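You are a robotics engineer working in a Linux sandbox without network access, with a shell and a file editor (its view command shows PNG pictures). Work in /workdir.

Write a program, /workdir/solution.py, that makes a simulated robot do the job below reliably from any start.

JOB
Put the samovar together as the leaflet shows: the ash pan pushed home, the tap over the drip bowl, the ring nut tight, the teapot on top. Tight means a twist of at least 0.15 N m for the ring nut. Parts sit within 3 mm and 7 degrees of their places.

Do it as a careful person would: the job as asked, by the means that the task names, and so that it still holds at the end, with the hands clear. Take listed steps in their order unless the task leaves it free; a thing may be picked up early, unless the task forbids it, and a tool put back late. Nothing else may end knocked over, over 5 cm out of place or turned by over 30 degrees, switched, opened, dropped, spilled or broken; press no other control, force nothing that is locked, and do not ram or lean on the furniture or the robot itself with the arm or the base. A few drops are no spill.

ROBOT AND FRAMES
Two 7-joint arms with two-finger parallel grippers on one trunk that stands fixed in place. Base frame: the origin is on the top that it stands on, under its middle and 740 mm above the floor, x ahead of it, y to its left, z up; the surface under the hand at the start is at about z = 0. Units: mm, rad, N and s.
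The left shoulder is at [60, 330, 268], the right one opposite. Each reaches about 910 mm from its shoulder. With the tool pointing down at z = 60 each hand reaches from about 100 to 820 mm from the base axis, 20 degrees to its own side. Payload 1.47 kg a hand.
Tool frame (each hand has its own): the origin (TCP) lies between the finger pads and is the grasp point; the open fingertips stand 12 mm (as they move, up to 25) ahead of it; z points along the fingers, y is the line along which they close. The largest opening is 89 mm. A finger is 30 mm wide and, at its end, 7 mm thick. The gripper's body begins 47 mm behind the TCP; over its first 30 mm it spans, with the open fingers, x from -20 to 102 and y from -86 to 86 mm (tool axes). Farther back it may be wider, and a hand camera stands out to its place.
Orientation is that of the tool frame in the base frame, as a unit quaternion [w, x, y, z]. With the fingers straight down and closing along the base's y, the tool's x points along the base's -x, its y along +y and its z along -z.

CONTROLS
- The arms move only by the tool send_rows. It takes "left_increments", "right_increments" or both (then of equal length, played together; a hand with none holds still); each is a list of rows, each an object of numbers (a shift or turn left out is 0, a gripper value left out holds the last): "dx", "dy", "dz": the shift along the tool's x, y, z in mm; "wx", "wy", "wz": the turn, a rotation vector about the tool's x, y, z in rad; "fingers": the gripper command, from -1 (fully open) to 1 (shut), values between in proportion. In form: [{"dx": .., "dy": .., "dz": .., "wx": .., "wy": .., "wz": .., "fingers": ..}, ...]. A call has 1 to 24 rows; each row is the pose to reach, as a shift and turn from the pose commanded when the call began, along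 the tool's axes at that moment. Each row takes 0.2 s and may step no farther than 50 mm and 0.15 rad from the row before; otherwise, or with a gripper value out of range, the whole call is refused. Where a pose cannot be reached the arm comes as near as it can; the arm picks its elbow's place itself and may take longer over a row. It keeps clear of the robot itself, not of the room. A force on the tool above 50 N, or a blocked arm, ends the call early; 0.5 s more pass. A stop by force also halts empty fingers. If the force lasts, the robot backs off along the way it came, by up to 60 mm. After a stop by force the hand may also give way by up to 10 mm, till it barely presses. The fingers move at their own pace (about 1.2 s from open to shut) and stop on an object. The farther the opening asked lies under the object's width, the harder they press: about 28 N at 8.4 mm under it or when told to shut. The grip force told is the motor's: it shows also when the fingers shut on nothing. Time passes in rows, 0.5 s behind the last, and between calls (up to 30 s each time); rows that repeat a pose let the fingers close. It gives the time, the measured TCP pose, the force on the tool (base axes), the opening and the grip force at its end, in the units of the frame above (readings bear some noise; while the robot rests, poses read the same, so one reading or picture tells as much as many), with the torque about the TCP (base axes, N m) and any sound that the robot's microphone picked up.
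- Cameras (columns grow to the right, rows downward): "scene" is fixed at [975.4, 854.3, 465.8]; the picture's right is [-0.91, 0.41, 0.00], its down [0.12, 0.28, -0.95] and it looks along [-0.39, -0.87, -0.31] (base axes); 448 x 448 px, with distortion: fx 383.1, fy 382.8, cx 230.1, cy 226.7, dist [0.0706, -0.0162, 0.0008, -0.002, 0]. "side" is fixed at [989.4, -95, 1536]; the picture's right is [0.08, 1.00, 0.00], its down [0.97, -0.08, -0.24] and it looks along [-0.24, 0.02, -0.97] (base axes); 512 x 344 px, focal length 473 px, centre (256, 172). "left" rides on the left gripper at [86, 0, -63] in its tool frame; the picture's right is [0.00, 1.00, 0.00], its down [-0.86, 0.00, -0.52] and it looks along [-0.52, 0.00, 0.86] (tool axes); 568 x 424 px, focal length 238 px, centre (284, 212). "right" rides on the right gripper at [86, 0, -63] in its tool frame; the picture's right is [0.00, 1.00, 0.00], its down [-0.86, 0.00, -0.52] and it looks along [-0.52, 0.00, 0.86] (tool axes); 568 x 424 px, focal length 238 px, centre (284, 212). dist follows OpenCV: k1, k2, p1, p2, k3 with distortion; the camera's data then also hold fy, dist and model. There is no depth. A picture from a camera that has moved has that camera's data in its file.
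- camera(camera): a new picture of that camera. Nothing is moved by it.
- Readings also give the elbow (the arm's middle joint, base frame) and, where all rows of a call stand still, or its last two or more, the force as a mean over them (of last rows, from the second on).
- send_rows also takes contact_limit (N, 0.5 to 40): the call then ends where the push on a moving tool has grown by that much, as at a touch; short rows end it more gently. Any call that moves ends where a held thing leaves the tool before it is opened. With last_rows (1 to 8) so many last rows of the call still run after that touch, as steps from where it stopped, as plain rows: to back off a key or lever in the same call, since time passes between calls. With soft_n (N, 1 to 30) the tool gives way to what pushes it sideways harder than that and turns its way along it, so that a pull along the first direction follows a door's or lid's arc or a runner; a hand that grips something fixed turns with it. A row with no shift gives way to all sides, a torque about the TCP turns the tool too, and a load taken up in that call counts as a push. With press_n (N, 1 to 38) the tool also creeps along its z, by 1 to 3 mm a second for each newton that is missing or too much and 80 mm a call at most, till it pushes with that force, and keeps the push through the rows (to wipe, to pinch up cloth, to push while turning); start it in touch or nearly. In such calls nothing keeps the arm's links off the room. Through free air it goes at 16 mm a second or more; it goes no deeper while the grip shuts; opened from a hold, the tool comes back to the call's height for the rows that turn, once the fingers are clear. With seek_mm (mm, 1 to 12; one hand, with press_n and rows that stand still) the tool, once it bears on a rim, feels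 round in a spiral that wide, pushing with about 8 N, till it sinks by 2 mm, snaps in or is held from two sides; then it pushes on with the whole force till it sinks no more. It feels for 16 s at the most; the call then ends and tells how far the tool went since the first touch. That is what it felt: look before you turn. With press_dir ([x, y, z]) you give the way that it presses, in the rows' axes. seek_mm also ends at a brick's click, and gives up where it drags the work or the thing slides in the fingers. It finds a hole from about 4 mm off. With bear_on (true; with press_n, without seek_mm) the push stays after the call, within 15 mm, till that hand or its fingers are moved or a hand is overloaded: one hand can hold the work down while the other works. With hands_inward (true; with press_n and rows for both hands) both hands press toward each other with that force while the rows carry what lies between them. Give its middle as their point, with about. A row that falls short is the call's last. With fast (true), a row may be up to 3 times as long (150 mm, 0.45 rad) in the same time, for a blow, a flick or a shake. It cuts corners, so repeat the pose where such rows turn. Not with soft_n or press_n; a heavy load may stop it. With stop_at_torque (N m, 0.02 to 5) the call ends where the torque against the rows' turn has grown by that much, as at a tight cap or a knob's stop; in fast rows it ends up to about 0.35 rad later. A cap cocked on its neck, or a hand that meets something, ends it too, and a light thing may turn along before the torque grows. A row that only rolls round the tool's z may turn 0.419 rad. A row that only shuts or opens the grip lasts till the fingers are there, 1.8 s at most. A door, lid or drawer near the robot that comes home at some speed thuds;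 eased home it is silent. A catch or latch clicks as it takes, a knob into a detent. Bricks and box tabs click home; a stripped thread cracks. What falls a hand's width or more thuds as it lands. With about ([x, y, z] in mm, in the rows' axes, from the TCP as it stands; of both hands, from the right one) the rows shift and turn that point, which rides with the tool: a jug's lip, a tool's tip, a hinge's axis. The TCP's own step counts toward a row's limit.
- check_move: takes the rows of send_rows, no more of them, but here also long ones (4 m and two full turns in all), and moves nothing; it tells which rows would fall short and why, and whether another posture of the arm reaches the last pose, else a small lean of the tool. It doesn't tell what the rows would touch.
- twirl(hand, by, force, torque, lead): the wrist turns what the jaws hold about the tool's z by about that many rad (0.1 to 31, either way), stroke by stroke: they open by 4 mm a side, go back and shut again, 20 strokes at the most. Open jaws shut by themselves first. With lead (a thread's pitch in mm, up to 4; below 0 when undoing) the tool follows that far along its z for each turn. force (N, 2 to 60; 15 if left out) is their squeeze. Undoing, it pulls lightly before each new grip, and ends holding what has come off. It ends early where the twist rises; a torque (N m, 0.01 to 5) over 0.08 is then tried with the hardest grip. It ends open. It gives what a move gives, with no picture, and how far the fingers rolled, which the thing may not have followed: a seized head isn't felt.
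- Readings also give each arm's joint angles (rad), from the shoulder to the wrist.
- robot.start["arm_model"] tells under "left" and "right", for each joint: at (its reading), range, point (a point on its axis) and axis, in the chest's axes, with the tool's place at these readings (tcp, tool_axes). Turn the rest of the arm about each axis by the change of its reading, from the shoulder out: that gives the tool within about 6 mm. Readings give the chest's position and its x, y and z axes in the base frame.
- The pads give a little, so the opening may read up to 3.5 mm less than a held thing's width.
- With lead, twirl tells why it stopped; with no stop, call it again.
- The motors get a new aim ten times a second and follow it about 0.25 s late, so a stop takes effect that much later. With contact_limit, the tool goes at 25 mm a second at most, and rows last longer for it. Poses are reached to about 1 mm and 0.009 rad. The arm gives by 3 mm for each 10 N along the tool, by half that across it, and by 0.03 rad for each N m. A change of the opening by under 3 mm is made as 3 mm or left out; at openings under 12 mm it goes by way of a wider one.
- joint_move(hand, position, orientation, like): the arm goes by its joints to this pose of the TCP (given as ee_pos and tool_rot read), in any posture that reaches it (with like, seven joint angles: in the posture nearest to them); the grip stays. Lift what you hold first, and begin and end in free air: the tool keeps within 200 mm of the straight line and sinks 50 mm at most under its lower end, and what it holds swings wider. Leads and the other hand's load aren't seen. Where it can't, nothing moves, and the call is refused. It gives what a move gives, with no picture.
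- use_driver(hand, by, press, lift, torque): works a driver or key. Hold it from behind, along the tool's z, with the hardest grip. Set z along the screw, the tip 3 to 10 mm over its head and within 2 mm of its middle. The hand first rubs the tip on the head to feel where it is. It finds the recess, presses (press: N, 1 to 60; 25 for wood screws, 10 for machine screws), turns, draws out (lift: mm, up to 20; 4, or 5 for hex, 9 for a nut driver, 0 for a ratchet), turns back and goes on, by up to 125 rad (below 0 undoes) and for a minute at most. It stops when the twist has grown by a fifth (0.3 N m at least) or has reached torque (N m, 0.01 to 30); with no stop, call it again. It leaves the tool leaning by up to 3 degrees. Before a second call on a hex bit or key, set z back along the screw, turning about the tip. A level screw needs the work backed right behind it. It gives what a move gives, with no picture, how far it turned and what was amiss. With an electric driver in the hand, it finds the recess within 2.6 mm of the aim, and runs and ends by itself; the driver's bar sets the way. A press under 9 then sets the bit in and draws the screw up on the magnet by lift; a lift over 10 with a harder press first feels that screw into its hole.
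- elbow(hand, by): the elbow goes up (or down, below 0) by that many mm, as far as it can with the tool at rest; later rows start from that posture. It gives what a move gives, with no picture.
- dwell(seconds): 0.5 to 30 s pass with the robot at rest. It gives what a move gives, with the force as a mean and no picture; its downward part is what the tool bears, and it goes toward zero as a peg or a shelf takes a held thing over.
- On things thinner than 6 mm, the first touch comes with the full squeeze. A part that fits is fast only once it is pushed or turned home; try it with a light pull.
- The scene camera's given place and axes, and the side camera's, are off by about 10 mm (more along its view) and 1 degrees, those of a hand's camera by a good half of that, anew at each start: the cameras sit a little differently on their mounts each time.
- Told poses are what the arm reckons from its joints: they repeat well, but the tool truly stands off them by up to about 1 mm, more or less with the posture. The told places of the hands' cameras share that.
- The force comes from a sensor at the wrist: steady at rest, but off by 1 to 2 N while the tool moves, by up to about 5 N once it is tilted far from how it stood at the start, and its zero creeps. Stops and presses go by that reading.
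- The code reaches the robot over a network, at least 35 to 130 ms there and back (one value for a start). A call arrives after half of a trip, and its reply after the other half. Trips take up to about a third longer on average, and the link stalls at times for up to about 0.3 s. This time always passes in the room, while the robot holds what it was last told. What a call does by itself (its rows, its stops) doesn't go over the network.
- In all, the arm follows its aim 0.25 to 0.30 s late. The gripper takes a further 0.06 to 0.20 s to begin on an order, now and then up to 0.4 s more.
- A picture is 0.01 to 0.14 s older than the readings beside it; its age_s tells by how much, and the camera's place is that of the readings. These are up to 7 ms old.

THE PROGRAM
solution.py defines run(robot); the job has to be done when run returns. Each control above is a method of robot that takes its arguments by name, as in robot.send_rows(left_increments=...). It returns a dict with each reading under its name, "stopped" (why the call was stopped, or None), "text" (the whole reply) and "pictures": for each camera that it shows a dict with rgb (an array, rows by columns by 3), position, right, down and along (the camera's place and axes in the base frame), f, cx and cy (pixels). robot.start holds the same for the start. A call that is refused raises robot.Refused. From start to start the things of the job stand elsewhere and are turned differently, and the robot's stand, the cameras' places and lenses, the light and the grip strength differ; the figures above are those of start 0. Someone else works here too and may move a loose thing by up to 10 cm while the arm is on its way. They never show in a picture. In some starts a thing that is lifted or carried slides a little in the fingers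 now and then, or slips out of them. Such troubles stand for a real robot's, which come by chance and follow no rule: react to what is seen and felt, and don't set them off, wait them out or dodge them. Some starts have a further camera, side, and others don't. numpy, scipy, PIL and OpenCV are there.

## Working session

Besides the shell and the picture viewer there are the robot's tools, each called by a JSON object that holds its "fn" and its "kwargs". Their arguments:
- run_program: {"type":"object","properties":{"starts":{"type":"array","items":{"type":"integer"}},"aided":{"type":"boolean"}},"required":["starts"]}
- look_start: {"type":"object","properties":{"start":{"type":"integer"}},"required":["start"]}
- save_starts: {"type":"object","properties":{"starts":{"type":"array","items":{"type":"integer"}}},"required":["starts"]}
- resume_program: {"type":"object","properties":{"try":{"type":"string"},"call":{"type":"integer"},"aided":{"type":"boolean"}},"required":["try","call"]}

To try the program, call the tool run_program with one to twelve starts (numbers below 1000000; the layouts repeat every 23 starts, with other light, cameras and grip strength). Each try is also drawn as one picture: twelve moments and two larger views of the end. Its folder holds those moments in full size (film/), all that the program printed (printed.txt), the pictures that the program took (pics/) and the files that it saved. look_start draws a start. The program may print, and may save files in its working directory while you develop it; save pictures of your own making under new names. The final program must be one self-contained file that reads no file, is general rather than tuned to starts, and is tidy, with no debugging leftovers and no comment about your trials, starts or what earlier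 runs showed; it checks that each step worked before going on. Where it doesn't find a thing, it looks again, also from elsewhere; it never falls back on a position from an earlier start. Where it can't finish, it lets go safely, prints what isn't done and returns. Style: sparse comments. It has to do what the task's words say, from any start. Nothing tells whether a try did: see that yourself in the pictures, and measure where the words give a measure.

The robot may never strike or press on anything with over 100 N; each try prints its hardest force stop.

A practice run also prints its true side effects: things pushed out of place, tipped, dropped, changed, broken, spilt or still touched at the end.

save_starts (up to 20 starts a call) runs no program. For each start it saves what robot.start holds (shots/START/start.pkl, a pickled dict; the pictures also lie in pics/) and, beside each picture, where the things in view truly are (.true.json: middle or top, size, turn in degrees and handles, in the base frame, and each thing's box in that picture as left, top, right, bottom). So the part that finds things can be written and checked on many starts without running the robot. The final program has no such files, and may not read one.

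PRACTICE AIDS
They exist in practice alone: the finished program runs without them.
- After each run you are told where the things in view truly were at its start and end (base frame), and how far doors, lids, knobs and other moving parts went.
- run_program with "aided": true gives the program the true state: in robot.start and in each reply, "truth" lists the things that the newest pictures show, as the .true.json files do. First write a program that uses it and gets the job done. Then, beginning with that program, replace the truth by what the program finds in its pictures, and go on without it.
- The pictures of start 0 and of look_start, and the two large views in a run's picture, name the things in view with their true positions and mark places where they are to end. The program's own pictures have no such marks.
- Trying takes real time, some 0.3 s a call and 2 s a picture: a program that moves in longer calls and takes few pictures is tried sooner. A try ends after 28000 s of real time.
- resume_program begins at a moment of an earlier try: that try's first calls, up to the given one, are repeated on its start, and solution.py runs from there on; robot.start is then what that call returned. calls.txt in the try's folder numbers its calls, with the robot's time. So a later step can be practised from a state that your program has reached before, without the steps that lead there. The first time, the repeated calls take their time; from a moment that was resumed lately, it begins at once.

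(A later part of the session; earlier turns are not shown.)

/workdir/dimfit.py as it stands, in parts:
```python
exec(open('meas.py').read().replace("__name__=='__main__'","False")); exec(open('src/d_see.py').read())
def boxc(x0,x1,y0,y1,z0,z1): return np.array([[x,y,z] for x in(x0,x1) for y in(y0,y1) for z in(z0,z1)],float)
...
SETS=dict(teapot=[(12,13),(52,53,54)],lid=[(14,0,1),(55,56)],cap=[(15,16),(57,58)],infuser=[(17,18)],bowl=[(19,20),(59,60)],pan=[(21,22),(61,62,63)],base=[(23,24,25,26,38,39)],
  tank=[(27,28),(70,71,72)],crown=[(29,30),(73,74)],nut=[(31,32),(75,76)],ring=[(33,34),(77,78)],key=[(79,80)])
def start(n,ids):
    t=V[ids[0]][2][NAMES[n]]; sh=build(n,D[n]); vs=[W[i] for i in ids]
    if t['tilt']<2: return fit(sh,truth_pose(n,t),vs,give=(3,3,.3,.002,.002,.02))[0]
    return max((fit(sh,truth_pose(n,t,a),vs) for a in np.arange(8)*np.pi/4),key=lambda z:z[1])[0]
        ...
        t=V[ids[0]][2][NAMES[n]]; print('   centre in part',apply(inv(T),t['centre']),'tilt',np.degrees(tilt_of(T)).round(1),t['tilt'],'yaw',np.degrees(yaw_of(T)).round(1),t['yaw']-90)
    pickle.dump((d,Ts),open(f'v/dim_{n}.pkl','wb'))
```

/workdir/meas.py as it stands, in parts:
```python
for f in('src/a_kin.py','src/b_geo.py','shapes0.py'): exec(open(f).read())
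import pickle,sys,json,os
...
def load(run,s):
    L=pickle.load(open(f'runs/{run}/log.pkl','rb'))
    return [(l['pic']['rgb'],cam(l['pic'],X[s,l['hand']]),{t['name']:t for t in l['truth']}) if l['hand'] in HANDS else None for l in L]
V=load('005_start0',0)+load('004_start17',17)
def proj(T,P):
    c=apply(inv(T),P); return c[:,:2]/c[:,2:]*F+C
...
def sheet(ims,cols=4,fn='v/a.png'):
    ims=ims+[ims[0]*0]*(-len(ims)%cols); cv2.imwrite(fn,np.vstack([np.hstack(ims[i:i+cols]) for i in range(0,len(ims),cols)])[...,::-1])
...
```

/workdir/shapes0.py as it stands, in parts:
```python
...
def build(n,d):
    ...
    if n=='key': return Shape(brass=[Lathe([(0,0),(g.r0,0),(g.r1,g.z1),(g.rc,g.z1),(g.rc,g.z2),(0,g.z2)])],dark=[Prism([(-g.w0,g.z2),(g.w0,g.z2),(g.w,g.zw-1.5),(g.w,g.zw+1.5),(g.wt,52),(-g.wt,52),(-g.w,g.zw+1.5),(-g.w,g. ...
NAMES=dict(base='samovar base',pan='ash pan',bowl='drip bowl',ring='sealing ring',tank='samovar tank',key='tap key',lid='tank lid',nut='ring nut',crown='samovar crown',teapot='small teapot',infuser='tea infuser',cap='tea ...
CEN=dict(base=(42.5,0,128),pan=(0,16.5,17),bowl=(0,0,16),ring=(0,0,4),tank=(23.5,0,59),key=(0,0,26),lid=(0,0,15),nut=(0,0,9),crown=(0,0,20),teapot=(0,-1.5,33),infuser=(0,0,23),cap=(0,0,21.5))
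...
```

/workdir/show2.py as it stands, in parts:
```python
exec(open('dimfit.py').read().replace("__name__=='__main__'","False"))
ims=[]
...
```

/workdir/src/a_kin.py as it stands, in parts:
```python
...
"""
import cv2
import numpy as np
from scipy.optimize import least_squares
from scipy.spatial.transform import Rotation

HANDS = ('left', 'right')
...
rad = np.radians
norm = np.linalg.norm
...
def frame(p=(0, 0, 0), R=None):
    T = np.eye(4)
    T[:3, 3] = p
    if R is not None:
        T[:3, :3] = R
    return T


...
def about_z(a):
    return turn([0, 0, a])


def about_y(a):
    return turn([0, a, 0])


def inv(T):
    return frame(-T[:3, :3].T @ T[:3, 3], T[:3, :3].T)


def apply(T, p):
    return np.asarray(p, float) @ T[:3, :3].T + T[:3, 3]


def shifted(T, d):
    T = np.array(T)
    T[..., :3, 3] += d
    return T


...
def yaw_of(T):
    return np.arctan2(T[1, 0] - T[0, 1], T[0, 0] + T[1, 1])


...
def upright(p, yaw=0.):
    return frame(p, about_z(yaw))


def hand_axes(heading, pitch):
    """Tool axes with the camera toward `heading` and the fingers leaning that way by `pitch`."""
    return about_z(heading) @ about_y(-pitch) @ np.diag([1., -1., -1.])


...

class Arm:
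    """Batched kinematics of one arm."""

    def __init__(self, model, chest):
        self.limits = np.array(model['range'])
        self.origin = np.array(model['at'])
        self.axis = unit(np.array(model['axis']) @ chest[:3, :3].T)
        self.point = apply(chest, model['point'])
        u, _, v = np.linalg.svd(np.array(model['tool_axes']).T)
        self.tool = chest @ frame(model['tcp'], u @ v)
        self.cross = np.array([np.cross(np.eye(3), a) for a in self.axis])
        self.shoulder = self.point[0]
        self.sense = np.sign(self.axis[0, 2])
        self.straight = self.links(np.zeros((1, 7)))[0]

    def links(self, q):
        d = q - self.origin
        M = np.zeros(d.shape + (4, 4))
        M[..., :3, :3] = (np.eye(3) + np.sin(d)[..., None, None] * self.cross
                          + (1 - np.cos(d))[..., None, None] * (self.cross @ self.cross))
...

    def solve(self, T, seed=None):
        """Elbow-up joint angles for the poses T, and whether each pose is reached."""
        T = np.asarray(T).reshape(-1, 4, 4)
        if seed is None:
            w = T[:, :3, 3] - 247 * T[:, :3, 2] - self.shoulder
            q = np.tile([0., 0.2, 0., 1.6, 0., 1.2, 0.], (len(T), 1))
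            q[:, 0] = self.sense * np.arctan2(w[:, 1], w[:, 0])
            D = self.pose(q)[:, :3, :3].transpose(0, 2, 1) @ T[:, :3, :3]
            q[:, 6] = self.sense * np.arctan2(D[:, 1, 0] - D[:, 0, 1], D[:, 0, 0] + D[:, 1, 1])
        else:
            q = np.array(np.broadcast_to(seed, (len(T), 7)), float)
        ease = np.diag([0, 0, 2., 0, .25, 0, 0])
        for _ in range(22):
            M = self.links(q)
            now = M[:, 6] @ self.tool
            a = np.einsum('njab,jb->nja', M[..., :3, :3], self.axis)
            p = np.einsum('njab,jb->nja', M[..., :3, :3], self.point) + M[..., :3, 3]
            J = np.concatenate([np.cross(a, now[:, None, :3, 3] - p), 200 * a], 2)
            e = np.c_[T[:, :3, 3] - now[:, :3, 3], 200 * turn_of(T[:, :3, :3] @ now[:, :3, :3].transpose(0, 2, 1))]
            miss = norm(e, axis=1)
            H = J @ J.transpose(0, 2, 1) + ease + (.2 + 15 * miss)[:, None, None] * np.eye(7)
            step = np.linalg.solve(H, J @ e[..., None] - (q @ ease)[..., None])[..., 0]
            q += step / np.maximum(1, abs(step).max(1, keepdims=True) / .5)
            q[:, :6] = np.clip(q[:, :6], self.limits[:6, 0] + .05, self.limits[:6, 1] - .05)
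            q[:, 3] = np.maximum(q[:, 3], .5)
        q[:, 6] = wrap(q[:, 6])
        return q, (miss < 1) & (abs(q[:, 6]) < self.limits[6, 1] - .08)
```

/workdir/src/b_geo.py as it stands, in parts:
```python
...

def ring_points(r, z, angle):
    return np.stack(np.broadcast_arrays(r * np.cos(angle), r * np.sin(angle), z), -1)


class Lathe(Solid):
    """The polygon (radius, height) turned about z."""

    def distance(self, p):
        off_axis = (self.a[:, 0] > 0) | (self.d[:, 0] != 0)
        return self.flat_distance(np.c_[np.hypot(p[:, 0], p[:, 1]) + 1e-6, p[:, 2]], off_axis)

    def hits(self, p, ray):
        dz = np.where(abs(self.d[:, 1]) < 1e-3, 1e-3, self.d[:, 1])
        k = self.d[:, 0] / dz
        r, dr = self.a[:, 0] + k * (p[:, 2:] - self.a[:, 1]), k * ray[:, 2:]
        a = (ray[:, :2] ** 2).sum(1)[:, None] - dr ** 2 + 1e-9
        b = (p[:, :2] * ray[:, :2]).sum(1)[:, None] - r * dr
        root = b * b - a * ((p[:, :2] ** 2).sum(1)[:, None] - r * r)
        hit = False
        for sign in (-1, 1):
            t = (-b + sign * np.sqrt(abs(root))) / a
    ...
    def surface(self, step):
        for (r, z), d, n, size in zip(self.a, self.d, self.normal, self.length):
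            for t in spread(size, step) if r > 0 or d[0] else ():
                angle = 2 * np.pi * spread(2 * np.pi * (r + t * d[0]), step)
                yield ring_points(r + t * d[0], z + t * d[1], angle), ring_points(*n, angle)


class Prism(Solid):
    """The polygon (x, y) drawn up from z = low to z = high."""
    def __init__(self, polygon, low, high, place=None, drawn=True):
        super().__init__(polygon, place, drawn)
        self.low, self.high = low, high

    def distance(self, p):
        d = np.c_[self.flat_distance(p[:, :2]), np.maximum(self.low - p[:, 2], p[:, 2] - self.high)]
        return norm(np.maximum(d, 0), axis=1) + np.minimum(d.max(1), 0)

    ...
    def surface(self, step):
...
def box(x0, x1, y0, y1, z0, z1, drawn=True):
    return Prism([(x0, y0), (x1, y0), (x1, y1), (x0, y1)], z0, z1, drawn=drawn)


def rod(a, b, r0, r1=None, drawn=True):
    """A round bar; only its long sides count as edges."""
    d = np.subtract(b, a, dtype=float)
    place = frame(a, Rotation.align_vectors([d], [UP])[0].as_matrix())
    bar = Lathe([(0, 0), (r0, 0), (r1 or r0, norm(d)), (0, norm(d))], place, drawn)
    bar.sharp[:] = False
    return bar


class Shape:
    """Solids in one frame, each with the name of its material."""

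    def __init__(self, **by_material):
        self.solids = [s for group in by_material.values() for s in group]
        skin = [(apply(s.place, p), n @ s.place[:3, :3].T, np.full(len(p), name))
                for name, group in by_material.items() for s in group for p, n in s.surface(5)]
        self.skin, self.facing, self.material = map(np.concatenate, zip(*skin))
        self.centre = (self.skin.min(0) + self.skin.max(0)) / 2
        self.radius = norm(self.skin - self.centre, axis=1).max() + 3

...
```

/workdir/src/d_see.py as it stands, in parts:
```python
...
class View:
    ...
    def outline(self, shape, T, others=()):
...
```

View /workdir/v/a.png

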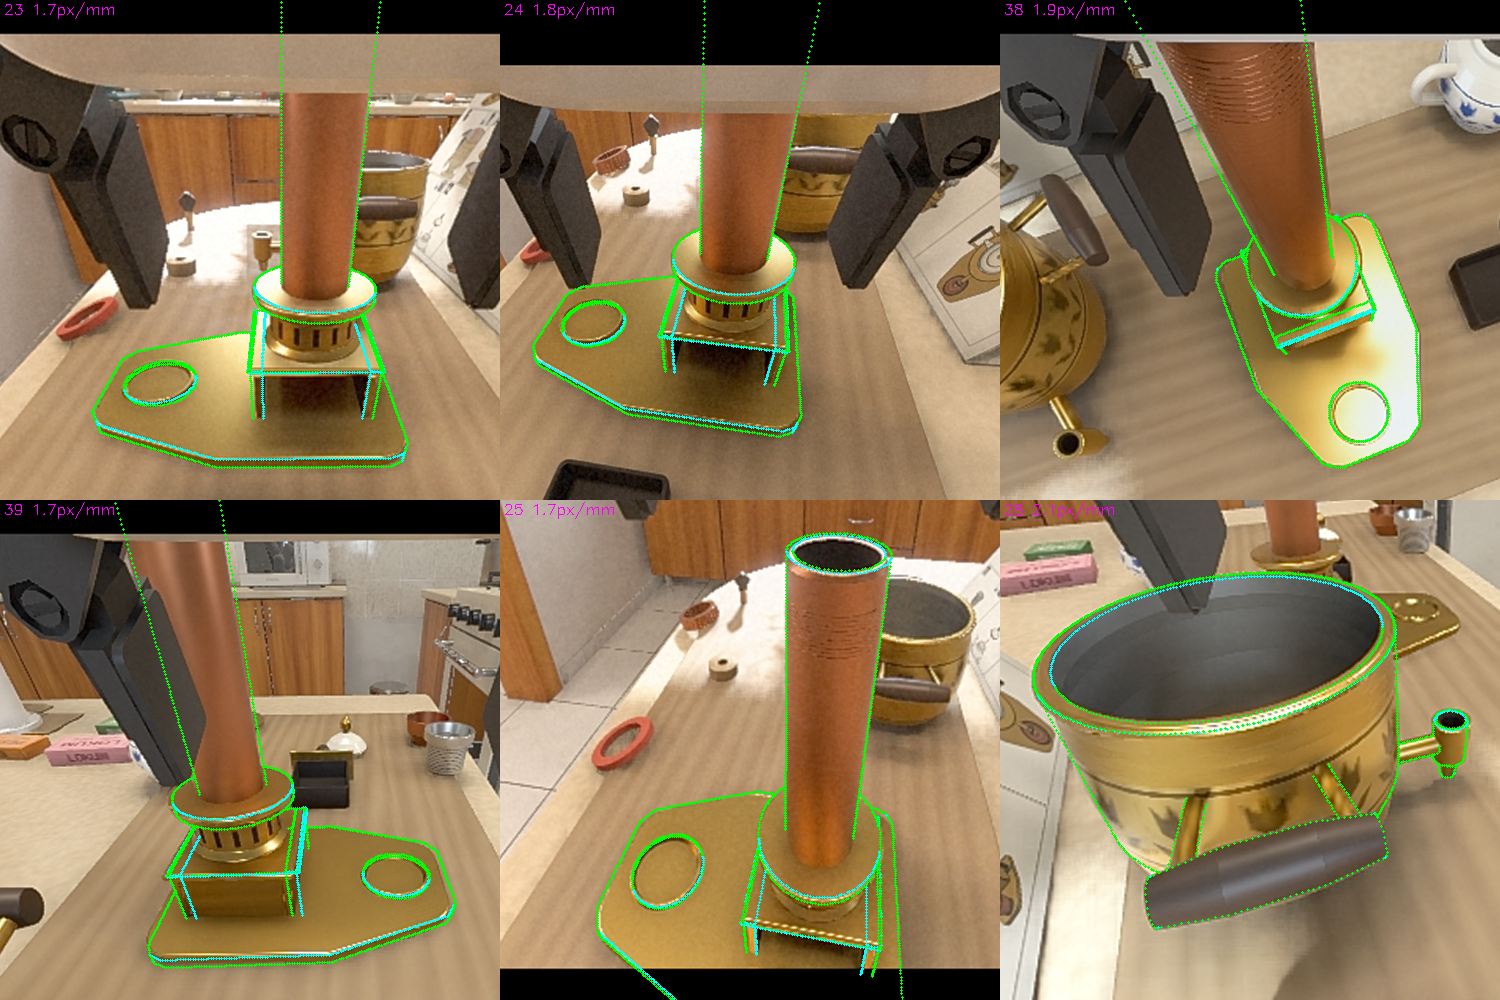

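```bash
cd /workdir && cat > zoom.py <<'E'
exec(open('dimfit.py').read().replace("__name__=='__main__'","False"))
def zoom(n,i,c,span,size=450,ov=True,T=None,sh=None):
    if T is None:
        d,Ts=pickle.load(open(f'v/dim_{n}.pkl','rb')); T=[T for T,ids in zip(Ts,SETS[n]) if i in ids][0]; sh=build(n,d)
    rgb,Tc,_=V[i]; P=apply(T,c); c=proj(Tc,P[None])[0]; k=size/(span*F/apply(inv(Tc),P)[2])
    im=cv2.warpAffine((255*(rgb/255)**.6).astype(np.uint8),np.array([[-k,0,size/2+k*c[0]],[0,-k,size/2+k*c[1]]]),(size,size),flags=cv2.INTER_CUBIC)
    p,t,w=sh.outline(apply(inv(T),Tc[:3,3]),3); u=proj(Tc,apply(T,p))
    if ov:
      for a,b in zip(size/2-k*(u-c),w): cv2.circle(im,(int(a[0]+.5),int(a[1]+.5)),1,(0,255,0) if b==1 else (0,255,255),-1)
    return im
if __name__=='__main__':
  sheet([zoom('base',23,(0,30,35),110),zoom('base',24,(0,30,35),110),zoom('tank',27,(20,0,50),170),zoom('pan',21,(0,15,15),120),zoom('pan',22,(0,15,15),120),zoom('pan',62,(0,15,15),120)],3)
E
python3 zoom.py
```

```text
(no output)
```

View /workdir/v/a.png

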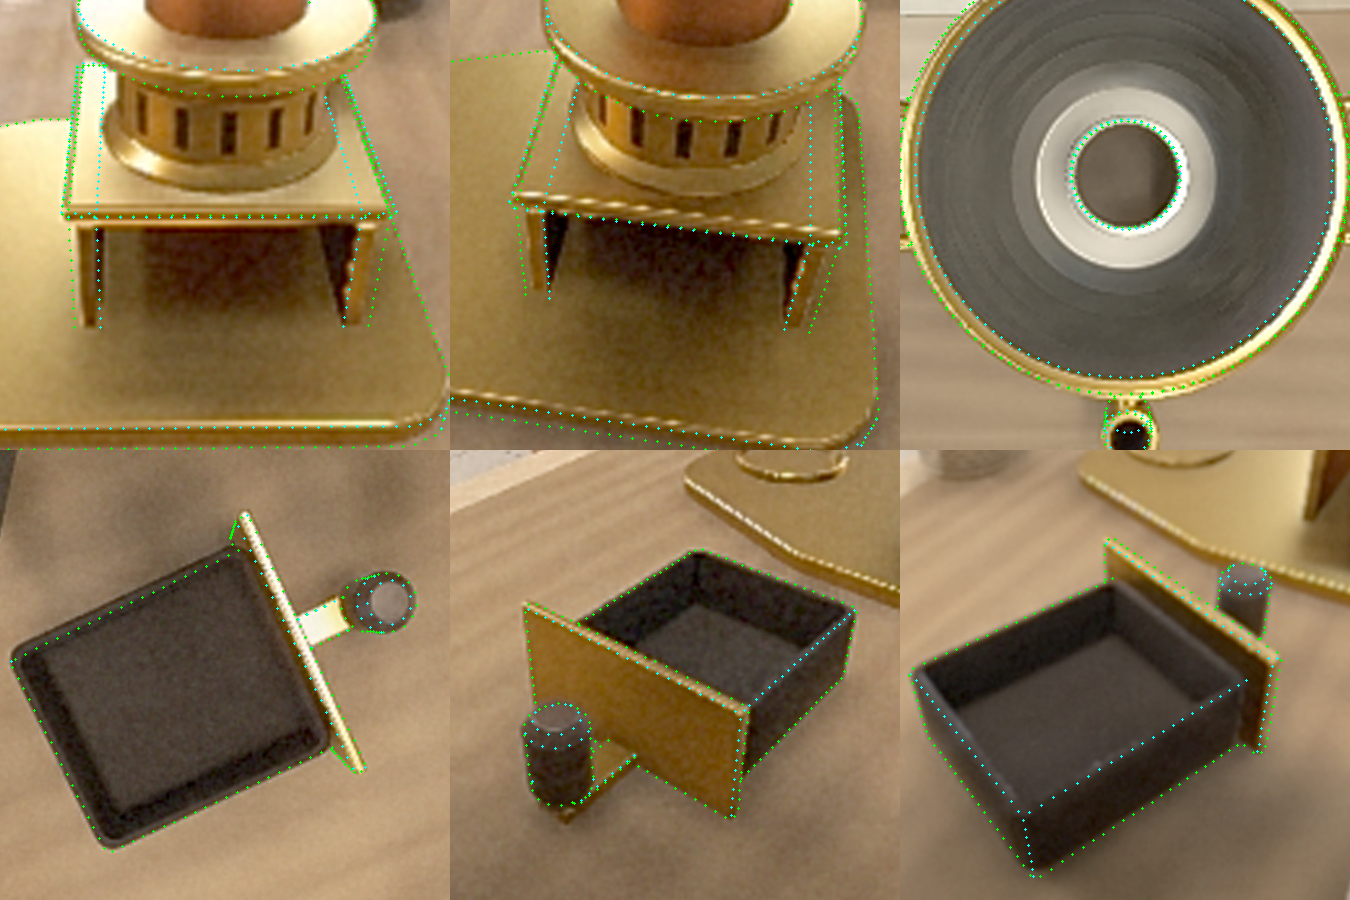

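```bash
cd /workdir && python3 - <<'E'
s=open('src/b_geo.py').read()
s=s.replace('''    def distance(self, p):
        return np.min([s.distance(apply(s.back, p)) for s in self.solids], 0)
''','''    def distance(self, p, reach):
        """The signed distance of each point, or its reach where it lies farther off."""
        found = np.array(reach, float)
        for s in self.solids:
            q = apply(s.back, p)
            near = within(q, s.bounds, found.clip(0))
            if near.any():
                found[near] = np.minimum(found[near], s.distance(q[near]))
        return found
''')
s=s.replace('''        self.centre = (self.skin.min(0) + self.skin.max(0)) / 2
''','''        self.bounds = np.array([self.skin.min(0) - 3, self.skin.max(0) + 3])
        self.centre = self.bounds.mean(0)
''')
s=s.replace('''    def __init__(self, **by_material):''','''    def __init__(self, step=5, **by_material):''').replace("s.surface(5)","s.surface(step)")
s=s.replace('''    """The polygon (radius, height) turned about z."""

''','''    """The polygon (radius, height) turned about z."""

    def __init__(self, polygon, place=None, drawn=True):
        super().__init__(polygon, place, drawn)
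        r, top = self.a.max(0)
        self.bounds = np.array([[-r, -r, self.a[:, 1].min()], [r, r, top]])

''')
s=s.replace('''        self.low, self.high = low, high
''','''        self.low, self.high = low, high
        self.bounds = np.array([[*self.a.min(0), low], [*self.a.max(0), high]])
''')
s=s.replace('''def ring_points(''','''def within(p, bounds, reach):
    return np.maximum(bounds[0] - p, p - bounds[1]).max(-1) < reach


def ring_points(''')
s=s.replace('''def rod(a''','''def tube(inner, outer, low, high, x=0, y=0, drawn=True):
    return Lathe([(inner, low), (outer, low), (outer, high), (inner, high)], frame([x, y, 0]), drawn)


def rod(a''')
open('src/b_geo.py','w').write(s)
E
cat > src/c_parts.py <<'E'


# ---------------------------------------------------------------- gripper

WIDEST = 88.7
MOUNT = frame([86.35, 0, -63.2], about_y(-.5437) @ about_z(np.pi / 2))


def linkage(width):
    sin = (width / 2 - 8.94) / 55
    return sin, np.sqrt(1 - sin ** 2)


def fingertip(width):
    return 55 * linkage(width)[1] - 30


def gripper_balls(width):
    """The gripper as balls (x, y, z, radius) in the tool frame."""
    (sin, cos), tip = linkage(width), fingertip(width)
    side = [(x, width / 2 + 4, tip - z, 4) for x in (-12, -4, 4, 12) for z in (4, 11, 18)]
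    side += [(x, width / 2 + 6.5, tip - z, 6.5) for x in (-10, 0, 10) for z in (26, 36)]
    side += [(x, y + along * sin + out * cos, z + along * cos - out * sin, 9) for x in (-7, 7)
             for y, z, along, out in ((20, -76, 55, 0), (20, -76, 35, 0), (35, -91, 55, 0), (35, -91, 47, 16),
                                      (35, -91, 28, 14))]
    side += [(0, 10, -67, 21), (0, 31, -67, 21), (0, 22, -95, 31), (0, 16, -125, 37)]
    camera = [(86, 0, -63, 19), (72, 0, -77, 9), (60, 0, -89, 9), (48, 0, -102, 9)]
    return np.r_[side, np.multiply(side, [1, -1, 1, 1]), camera]


def gripper_corners(width):
    """Corner points of the blocks that stand in the hand camera's picture."""
    tip = fingertip(width)
    blocks = [((-15, 18), (0, 8), (-30, 0)), ((-15, 18), (0, 14), (-45, -18)), ((-15, 12), (0, 30), (-70, -42))]
    corners = [np.array(list(product(*block))) + [0, width / 2, tip] for block in blocks]
    body = np.array(list(product((-22, 22), (-55, 55), (-60, -45))), float)
    return corners + [c * [1, -1, 1] for c in corners] + [body]


def pinches(point, depth, width, headings, pitches):
    """Tool poses that take a band of that depth, with the fingers reaching down to `point`."""
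    pad = np.array(list(product(np.linspace(-16, 16, 33), [0], fingertip(width) - np.arange(36))))
    poses = []
    for heading, pitch in product(rad(headings), rad(pitches)):
        R = hand_axes(heading, pitch)
        p = pad @ R.T
        low = p[:, 2].min()
        poses.append(frame(np.subtract(point, [*p[p[:, 2] < low + depth, :2].mean(0), low]), R))
    return poses


# ---------------------------------------------------------------- parts

ROUND = 24
SIDEWAYS = frame(R=[[0, 0, 1], [1, 0, 0], [0, 1, 0]])
PITCHES = (-30, -15, 0, 15, 30, 45, 60)


class Part:
    """A thing on the table. A loose part belongs `at` a point of the part it goes `on`, coming from `entry`."""

    def __init__(self, name, shape, turns=ROUND, on=None, at=(0, 0, 0), entry=(0, 0, 0), grips=(), width=0,
                 gape=22, squeeze=10):
        self.name, self.shape, self.turns = name, shape, turns
        self.on, self.at, self.entry = on, np.array(at, float), np.array(entry, float)
        self.grips, self.width, self.opening = np.array(grips), width, min(width + gape, WIDEST)
        self.squeeze = squeeze
        self.pose = None
        cells = np.unique((shape.skin // (4 + shape.radius / 10)).astype(int), axis=0, return_index=True)[1]
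        self.balls = np.c_[shape.skin[cells], np.full(len(cells), 2)]

    def twins(self, T):
        return np.array([T @ upright((0, 0, 0), 2 * np.pi * k / self.turns) for k in range(self.turns)])

    def centre(self):
        return apply(self.pose, self.shape.centre)

    def home(self):
        return upright(apply(self.on.pose, self.at), yaw_of(self.on.pose))


def make_base():
    half = [(-54.5, 58), (-51, 66.5), (-42.5, 70), (56, 70), (132, 41), (140, 29.5)]
    return Part('samovar base', Shape(
        brass=[Prism(half + [(x, -y) for x, y in half[::-1]], 0, 7.5), box(-39, 39, -39, 39, 40.5, 44),
               box(31.5, 35.5, -36, 36, 7.5, 40.5), box(-35.5, -31.5, -36, 36, 7.5, 40.5),
               box(-31.5, 31.5, -36, -33, 7.5, 40.5, False), tube(0, 27, 44, 75, drawn=False),
               tube(0, 35.5, 75, 80), tube(22, 24.5, 7.5, 9.5, x=103.3)],
        copper=[tube(17.5, 20, 80, 256)]), turns=1)


def make_tank(base):
    bar = [(0, -28.5), (6, -28.5), (8.2, -12), (8.2, 12), (6, 28.5), (0, 28.5)]
    wall = [(22.5, 0), (36, 0), (55, 25), (64, 50), (64, 118), (59.5, 118), (59.5, 50), (52, 26), (37, 9), (22.5, 9)]
    tap = [(0, 10), (4.2, 10), (5.2, 20), (9, 23), (9, 48.5), (7, 48.5), (5, 24), (0, 24)]
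    stays = [rod((19 * x, 59 * y, 92), (24 * x, 98 * y, 96.5), 3) for x, y in product((-1, 1), repeat=2)]
    grips = [upright((0, 0, 0), a) @ G for a in np.arange(24) * np.pi / 12
             for G in pinches((61.7, 0, 88), 30, 4.5, (90, -90), (30, 45, 60))]
    return Part('samovar tank', Shape(
        brass=[Lathe(wall), Lathe(tap, frame([99, 0, 0])), rod((58, 0, 34), (91, 0, 34), 5), *stays],
        dark=[Lathe(bar, frame([0, y, 96.5]) @ SIDEWAYS) for y in (-98, 98)]),
        turns=1, on=base, at=(0, 0, 88), entry=(0, 0, 168), grips=grips, width=4.5, gape=20)


def make_teapot(crown):
    body = [(0, 0), (30.5, 0), (30.5, 3), (40, 15), (46.5, 31), (43, 47), (31, 58), (27, 59.5), (27, 66), (23, 66),
            (23, 58), (40, 40), (38, 18), (26, 5), (0, 5)]
    loop = [(0, 40, 50.5), (0, 65, 52), (0, 72, 38), (0, 65, 27), (0, 42, 22)]
    return Part('teapot', Shape(china=[
        Lathe(body), rod((0, -42, 25), (0, -60, 40), 7, 5.5), rod((0, -60, 40), (0, -72, 61.5), 5.5, 4),
        *(rod(a, b, 4.5) for a, b in zip(loop, loop[1:]))]),
        turns=1, on=crown, at=(0, 0, 33), entry=(0, 0, 7), width=54,
        grips=pinches((0, 0, 60), 6, 54, range(0, 360, 15), PITCHES))


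def make_parts():
    """The base and the loose parts in the leaflet's order."""
    base = make_base()
    pan = Part('ash pan', Shape(
        black=[box(-28, 28, -32.5, 33, 0, 24)], brass=[box(-33.5, 33.5, 33, 36, 0, 33.5), box(-5, 5, 36, 58, 3, 6)],
        dark=[Lathe([(0, 7), (7.3, 7), (7.3, 27.5), (5, 30), (0, 30)], frame([0, 58.5, 0]))]),
        turns=1, on=base, at=(0, 3, 7.5), entry=(0, 69, 0), width=14.5, gape=20,
        grips=pinches((0, 58.5, 10), 18, 14.5, (75, 90, 105, -75, -90, -105), PITCHES))
    bowl = Part('drip bowl', Shape(copper=[Lathe(
        [(0, 0), (20.5, 0), (20.5, 5), (27, 14), (28.5, 32), (26, 32), (25.5, 14), (17.5, 3.5), (0, 3.5)])]),
        on=base, at=(103.3, 0, 7.5), entry=(0, 0, 3), width=57, grips=pinches((0, 0, 16), 16, 57, [0], PITCHES))
    ring = Part('sealing ring', Shape(rubber=[tube(21.3, 30, 0, 8)]), on=base, at=(0, 0, 80), entry=(0, 0, 176),
                width=60, squeeze=2, grips=pinches((0, 0, 1), 7, 60, [0], PITCHES))
    tank = make_tank(base)
    head = [(4.5, 27), (11.8, 39.5), (11.8, 42.5), (2.8, 52)]
    key = Part('tap key', Shape(
        brass=[Lathe([(0, 0), (4.5, 0), (6.5, 24), (7.5, 24), (7.5, 27), (0, 27)])],
        dark=[Prism(head + [(-y, z) for y, z in head[::-1]], -3, 3, SIDEWAYS)]),
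        turns=2, on=tank, at=(99, 0, 24.5), entry=(0, 0, 24), width=6, gape=18,
        grips=pinches((0, 0, 34), 16, 6, [90], PITCHES))
    knob = [(0, 10), (7.2, 10), (7.2, 28), (5.5, 29.5), (0, 29.5)]
    lid = Part('tank lid', Shape(
        brass=[Lathe([(57, 0), (59, 0), (59, 5.5), (65, 5.5), (65, 8), (34, 18), (30, 22), (21.5, 22), (21.5, 17),
                      (57, 5)])], dark=[Lathe(knob, frame([0, y, 0])) for y in (-52, 52)]),
        turns=2, on=tank, at=(0, 0, 112.5), entry=(0, 0, 50), width=14.4, gape=14,
        grips=pinches((0, 52, 19), 10, 14.4, (0, 180), PITCHES))
    nut = Part('ring nut', Shape(copper=[tube(20.8, 27.8, 0, 18)]), on=base, at=(0, 0, 222), entry=(0, 0, 34),
               width=55.5, grips=pinches((0, 0, 5), 13, 55.5, [0], PITCHES))
    crown = Part('crown', Shape(brass=[Lathe(
        [(21.7, 0), (24.8, 0), (24.8, 21), (37, 32), (37.8, 40), (35, 40), (33, 33), (23.8, 33), (21.7, 24)])]),
        on=base, at=(0, 0, 240), entry=(0, 0, 16), width=75.5, grips=pinches((0, 0, 24), 16, 75.5, [0], PITCHES))
    teapot = make_teapot(crown)
    infuser = Part('infuser', Shape(steel=[Lathe(
        [(0, 0), (19.5, 0), (22, 36), (27, 36), (27, 46), (22.5, 46), (18.8, 1.5), (0, 1.5)])]),
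        on=teapot, at=(0, 0, 30), entry=(0, 0, 36), width=54, grips=pinches((0, 0, 37), 9, 54, [0], PITCHES))
    cap = Part('teapot lid', Shape(
        china=[Lathe([(0, 0), (20, 0), (20, 7), (26.8, 7), (26.8, 10), (18, 17), (5, 23), (0, 23)])],
        brass=[Lathe([(0, 23), (3, 23), (3, 25), (7, 30), (7, 37), (1.5, 43), (0, 43)])]),
        on=infuser, at=(0, 0, 39), entry=(0, 0, 7), width=14, grips=pinches((0, 0, 25), 12, 14, [0], PITCHES))
    return base, [pan, bowl, ring, tank, key, lid, nut, crown, teapot, infuser, cap]


def make_fixtures():
    board = Part('board', Shape(25, wood=[box(-165, 165, -430, 430, 0, 12)]), turns=2)
    leaflet = Part('leaflet', Shape(25, paper=[
        Prism([(-96, 0), (96, 0), (0, 265)], -210, 210, upright((0, 0, 0), np.pi / 2) @ SIDEWAYS)]), turns=2)
    return board, leaflet
E
sed -i 's/^import cv2$/from itertools import product\n\nimport cv2/' src/a_kin.py
python3 - <<'E'
exec(open('/workdir/src/a_kin.py').read())
import pickle,json
np.set_printoptions(precision=1,suppress=True,linewidth=170)
S=pickle.load(open('/workdir/shots/0/start.pkl','rb'))
for h in HANDS:
    a=Arm(S['arm_model'][h],frame(S['chest position'])); M=a.straight
    print(np.array([apply(M[j],a.point[j])-a.shoulder for j in range(7)]).tolist()[0:0],[ (apply(M[j],a.point[j])-a.shoulder).round().tolist() for j in range(7)], (M[6]@a.tool)[:3].round(1).tolist(), a.limits.round(2).tolist())
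t=json.load(open('/workdir/shots/0/pics/000_side.true.json')); print(t[0] if isinstance(t,list) else list(t.keys()))
E
```

```text
[] [[-0.0, 0.0, 0.0], [-0.0, 0.0, 0.0], [0.0, -0.0, 293.0], [52.0, -0.0, 293.0], [-25.0, -0.0, 636.0], [-25.0, -0.0, 636.0], [-101.0, -0.0, 733.0]] [[-1.0, -0.0, 0.0, -41.2], [0.0, -1.0, -0.0, 329.9], [0.0, -0.0, 1.0, 1150.4]] [[-3.05, 3.05], [-2.02, 2.06], [-3.05, 3.05], [-0.05, 3.16], [-3.05, 3.05], [-1.66, 3.11], [-3.05, 3.05]]
[] [[-0.0, 0.0, 0.0], [-0.0, 0.0, 0.0], [0.0, 0.0, 293.0], [53.0, -0.0, 293.0], [-25.0, -0.0, 636.0], [-25.0, -0.0, 636.0], [-101.0, -0.0, 733.0]] [[-1.0, 0.0, -0.0, -41.0], [-0.0, -1.0, -0.0, -330.1], [-0.0, -0.0, 1.0, 1150.4]] [[-3.05, 3.05], [-2.02, 2.06], [-3.05, 3.05], [-0.05, 3.16], [-3.05, 3.05], [-1.66, 3.11], [-3.05, 3.05]]
['time_s', 'things']
```

```bash
cd /workdir && python3 - <<'E'
s=open('src/a_kin.py').read()
s=s.replace('''        self.straight = self.links(np.zeros((1, 7)))[0]
''','''        straight = self.links(np.zeros((1, 7)))[0]
        self.carrier = [link for link, *_ in ARM_BALLS]
        self.radii = np.array([r for *_, r in ARM_BALLS])
        self.spots = np.array([[*apply(inv(straight[link]), self.shoulder + (x, 0, z)), 1]
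                               for link, x, z, _ in ARM_BALLS])
''')
s=s.replace('''class Arm:
''','''# link, place on the upstretched arm (x, z from the shoulder), radius
ARM_BALLS = [(2, 0, 90, 60), (2, 0, 150, 60), (2, 10, 200, 60), (2, 30, 245, 64), (2, 52, 293, 76), (3, 0, 320, 66),
             (4, -25, 390, 60), (4, -25, 460, 60), (4, -25, 530, 60), (4, -25, 590, 64), (4, -25, 636, 72),
             (5, -101, 620, 58), (5, -101, 675, 54), (5, -101, 722, 48)]


class Arm:
''')
s=s.replace('''    def solve(self''','''    def balls(self, q):
        return np.einsum('nkab,kb->nka', self.links(np.atleast_2d(q))[:, self.carrier, :3], self.spots)

    def solve(self''')
s=s.replace("from scipy.spatial.transform","from scipy.sparse.csgraph import dijkstra\nfrom scipy.spatial.transform")
open('src/a_kin.py','w').write(s)
E
cat > src/e_plan.py <<'E'


# ---------------------------------------------------------------- planning

FAR = 30.
BACK = 70
HOVER = 22


def carried(T, balls):
    return np.einsum('nab,kb->nka', T[:, :3, :3], balls[:, :3]) + T[:, None, :3, 3]


def backed(T, distance):
    return shifted(T, -distance * T[..., :3, 2])


class Planner:
    """Chooses postures and paths that keep clear of all things whose pose is known."""

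    def __init__(self, hands, things):
        self.hands, self.things = hands, things

    def known(self, *but):
        return [t for t in self.things if t.pose is not None and t not in but]

    def gaps(self, p, r, things):
        """For each set of balls its least distance to each thing."""
        found = np.full((len(p), len(things)), FAR)
        for k, thing in enumerate(things):
            local = apply(inv(thing.pose), p)
            near = within(local, thing.shape.bounds, r + FAR)
            if near.any():
                gap, radii = np.full(near.shape, FAR), np.broadcast_to(r, near.shape)[near]
                gap[near] = thing.shape.distance(local[near], radii + FAR) - radii
                found[:, k] = gap.min(1)
        return found

    def room(self, hand, q, width, load=None, target=None):
        """For each posture its spare room to each thing, to the table and to the other arm."""
        T, grip = hand.arm.pose(q), gripper_balls(width)
        p = np.concatenate([hand.arm.balls(q), carried(T, grip)], 1)
        r = np.r_[hand.arm.radii, grip[:, 3]]
        things = self.known(*([load[0]] if load else []))
        margins = np.array([0 if t is target else t.margin for t in things])
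        floor = (p[..., 2] - r - np.where(r > 15, 24, 0)).min(1)
        other = self.hands[hand is self.hands[0]]
        p2 = np.r_[other.arm.balls(other.q)[0], apply(other.pose, [(20, 0, -70), (0, 0, -20)])]
        r2 = np.r_[other.arm.radii, 95, 65]
        apart = (norm(p[:, r > 15, None] - p2, axis=3) - r[r > 15, None] - r2).min((1, 2)) - 20
        if load:
            part, held = load
            p, r = np.concatenate([p, carried(T @ held, part.balls)], 1), np.r_[r, part.balls[:, 3]]
        return np.c_[self.gaps(p, r, things) - margins, floor, apart].clip(None, FAR - 10)

    def strain(self, q):
        return (6 * (1 - q[..., 3]).clip(0) + .25 * abs(q[..., 4]) + 5 * (.4 - abs(q[..., 5])).clip(0)
                + .05 * abs(q[..., 6]) + (abs(q[..., 6]) - 2.5).clip(0))

    def rate(self, hand, legs):
        """Costs of alternative ways, each a list of (poses, width, target); also the first postures."""
        first, ok = hand.arm.solve(legs[0][0])
        live = np.flatnonzero(ok)
        q, strain, room = first[live], 0 * live, {}
        for T, width, ignored, target in legs:
            if not len(live):
                return np.full(len(first), np.inf), first
            step, ok = hand.arm.solve(T[live], q)
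            pose = None if ignored is None else ignored.pose
            if ignored:
                ignored.pose = None
            gaps = self.room(hand, step, width, target=target)
            if ignored:
                ignored.pose = pose
            ok &= (abs(step - q).max(1) < 1) & (gaps.min(1) > 0)
            strain = np.maximum(strain, self.strain(step) + (6 / (gaps.clip(0) + 2) - 6 / (FAR - 8)).sum(1))
            live, q, strain = live[ok], step[ok], strain[ok]
        cost = np.full(len(first), np.inf)
        cost[live] = strain
        return cost, first
E
echo
```

```text
(no output)
```

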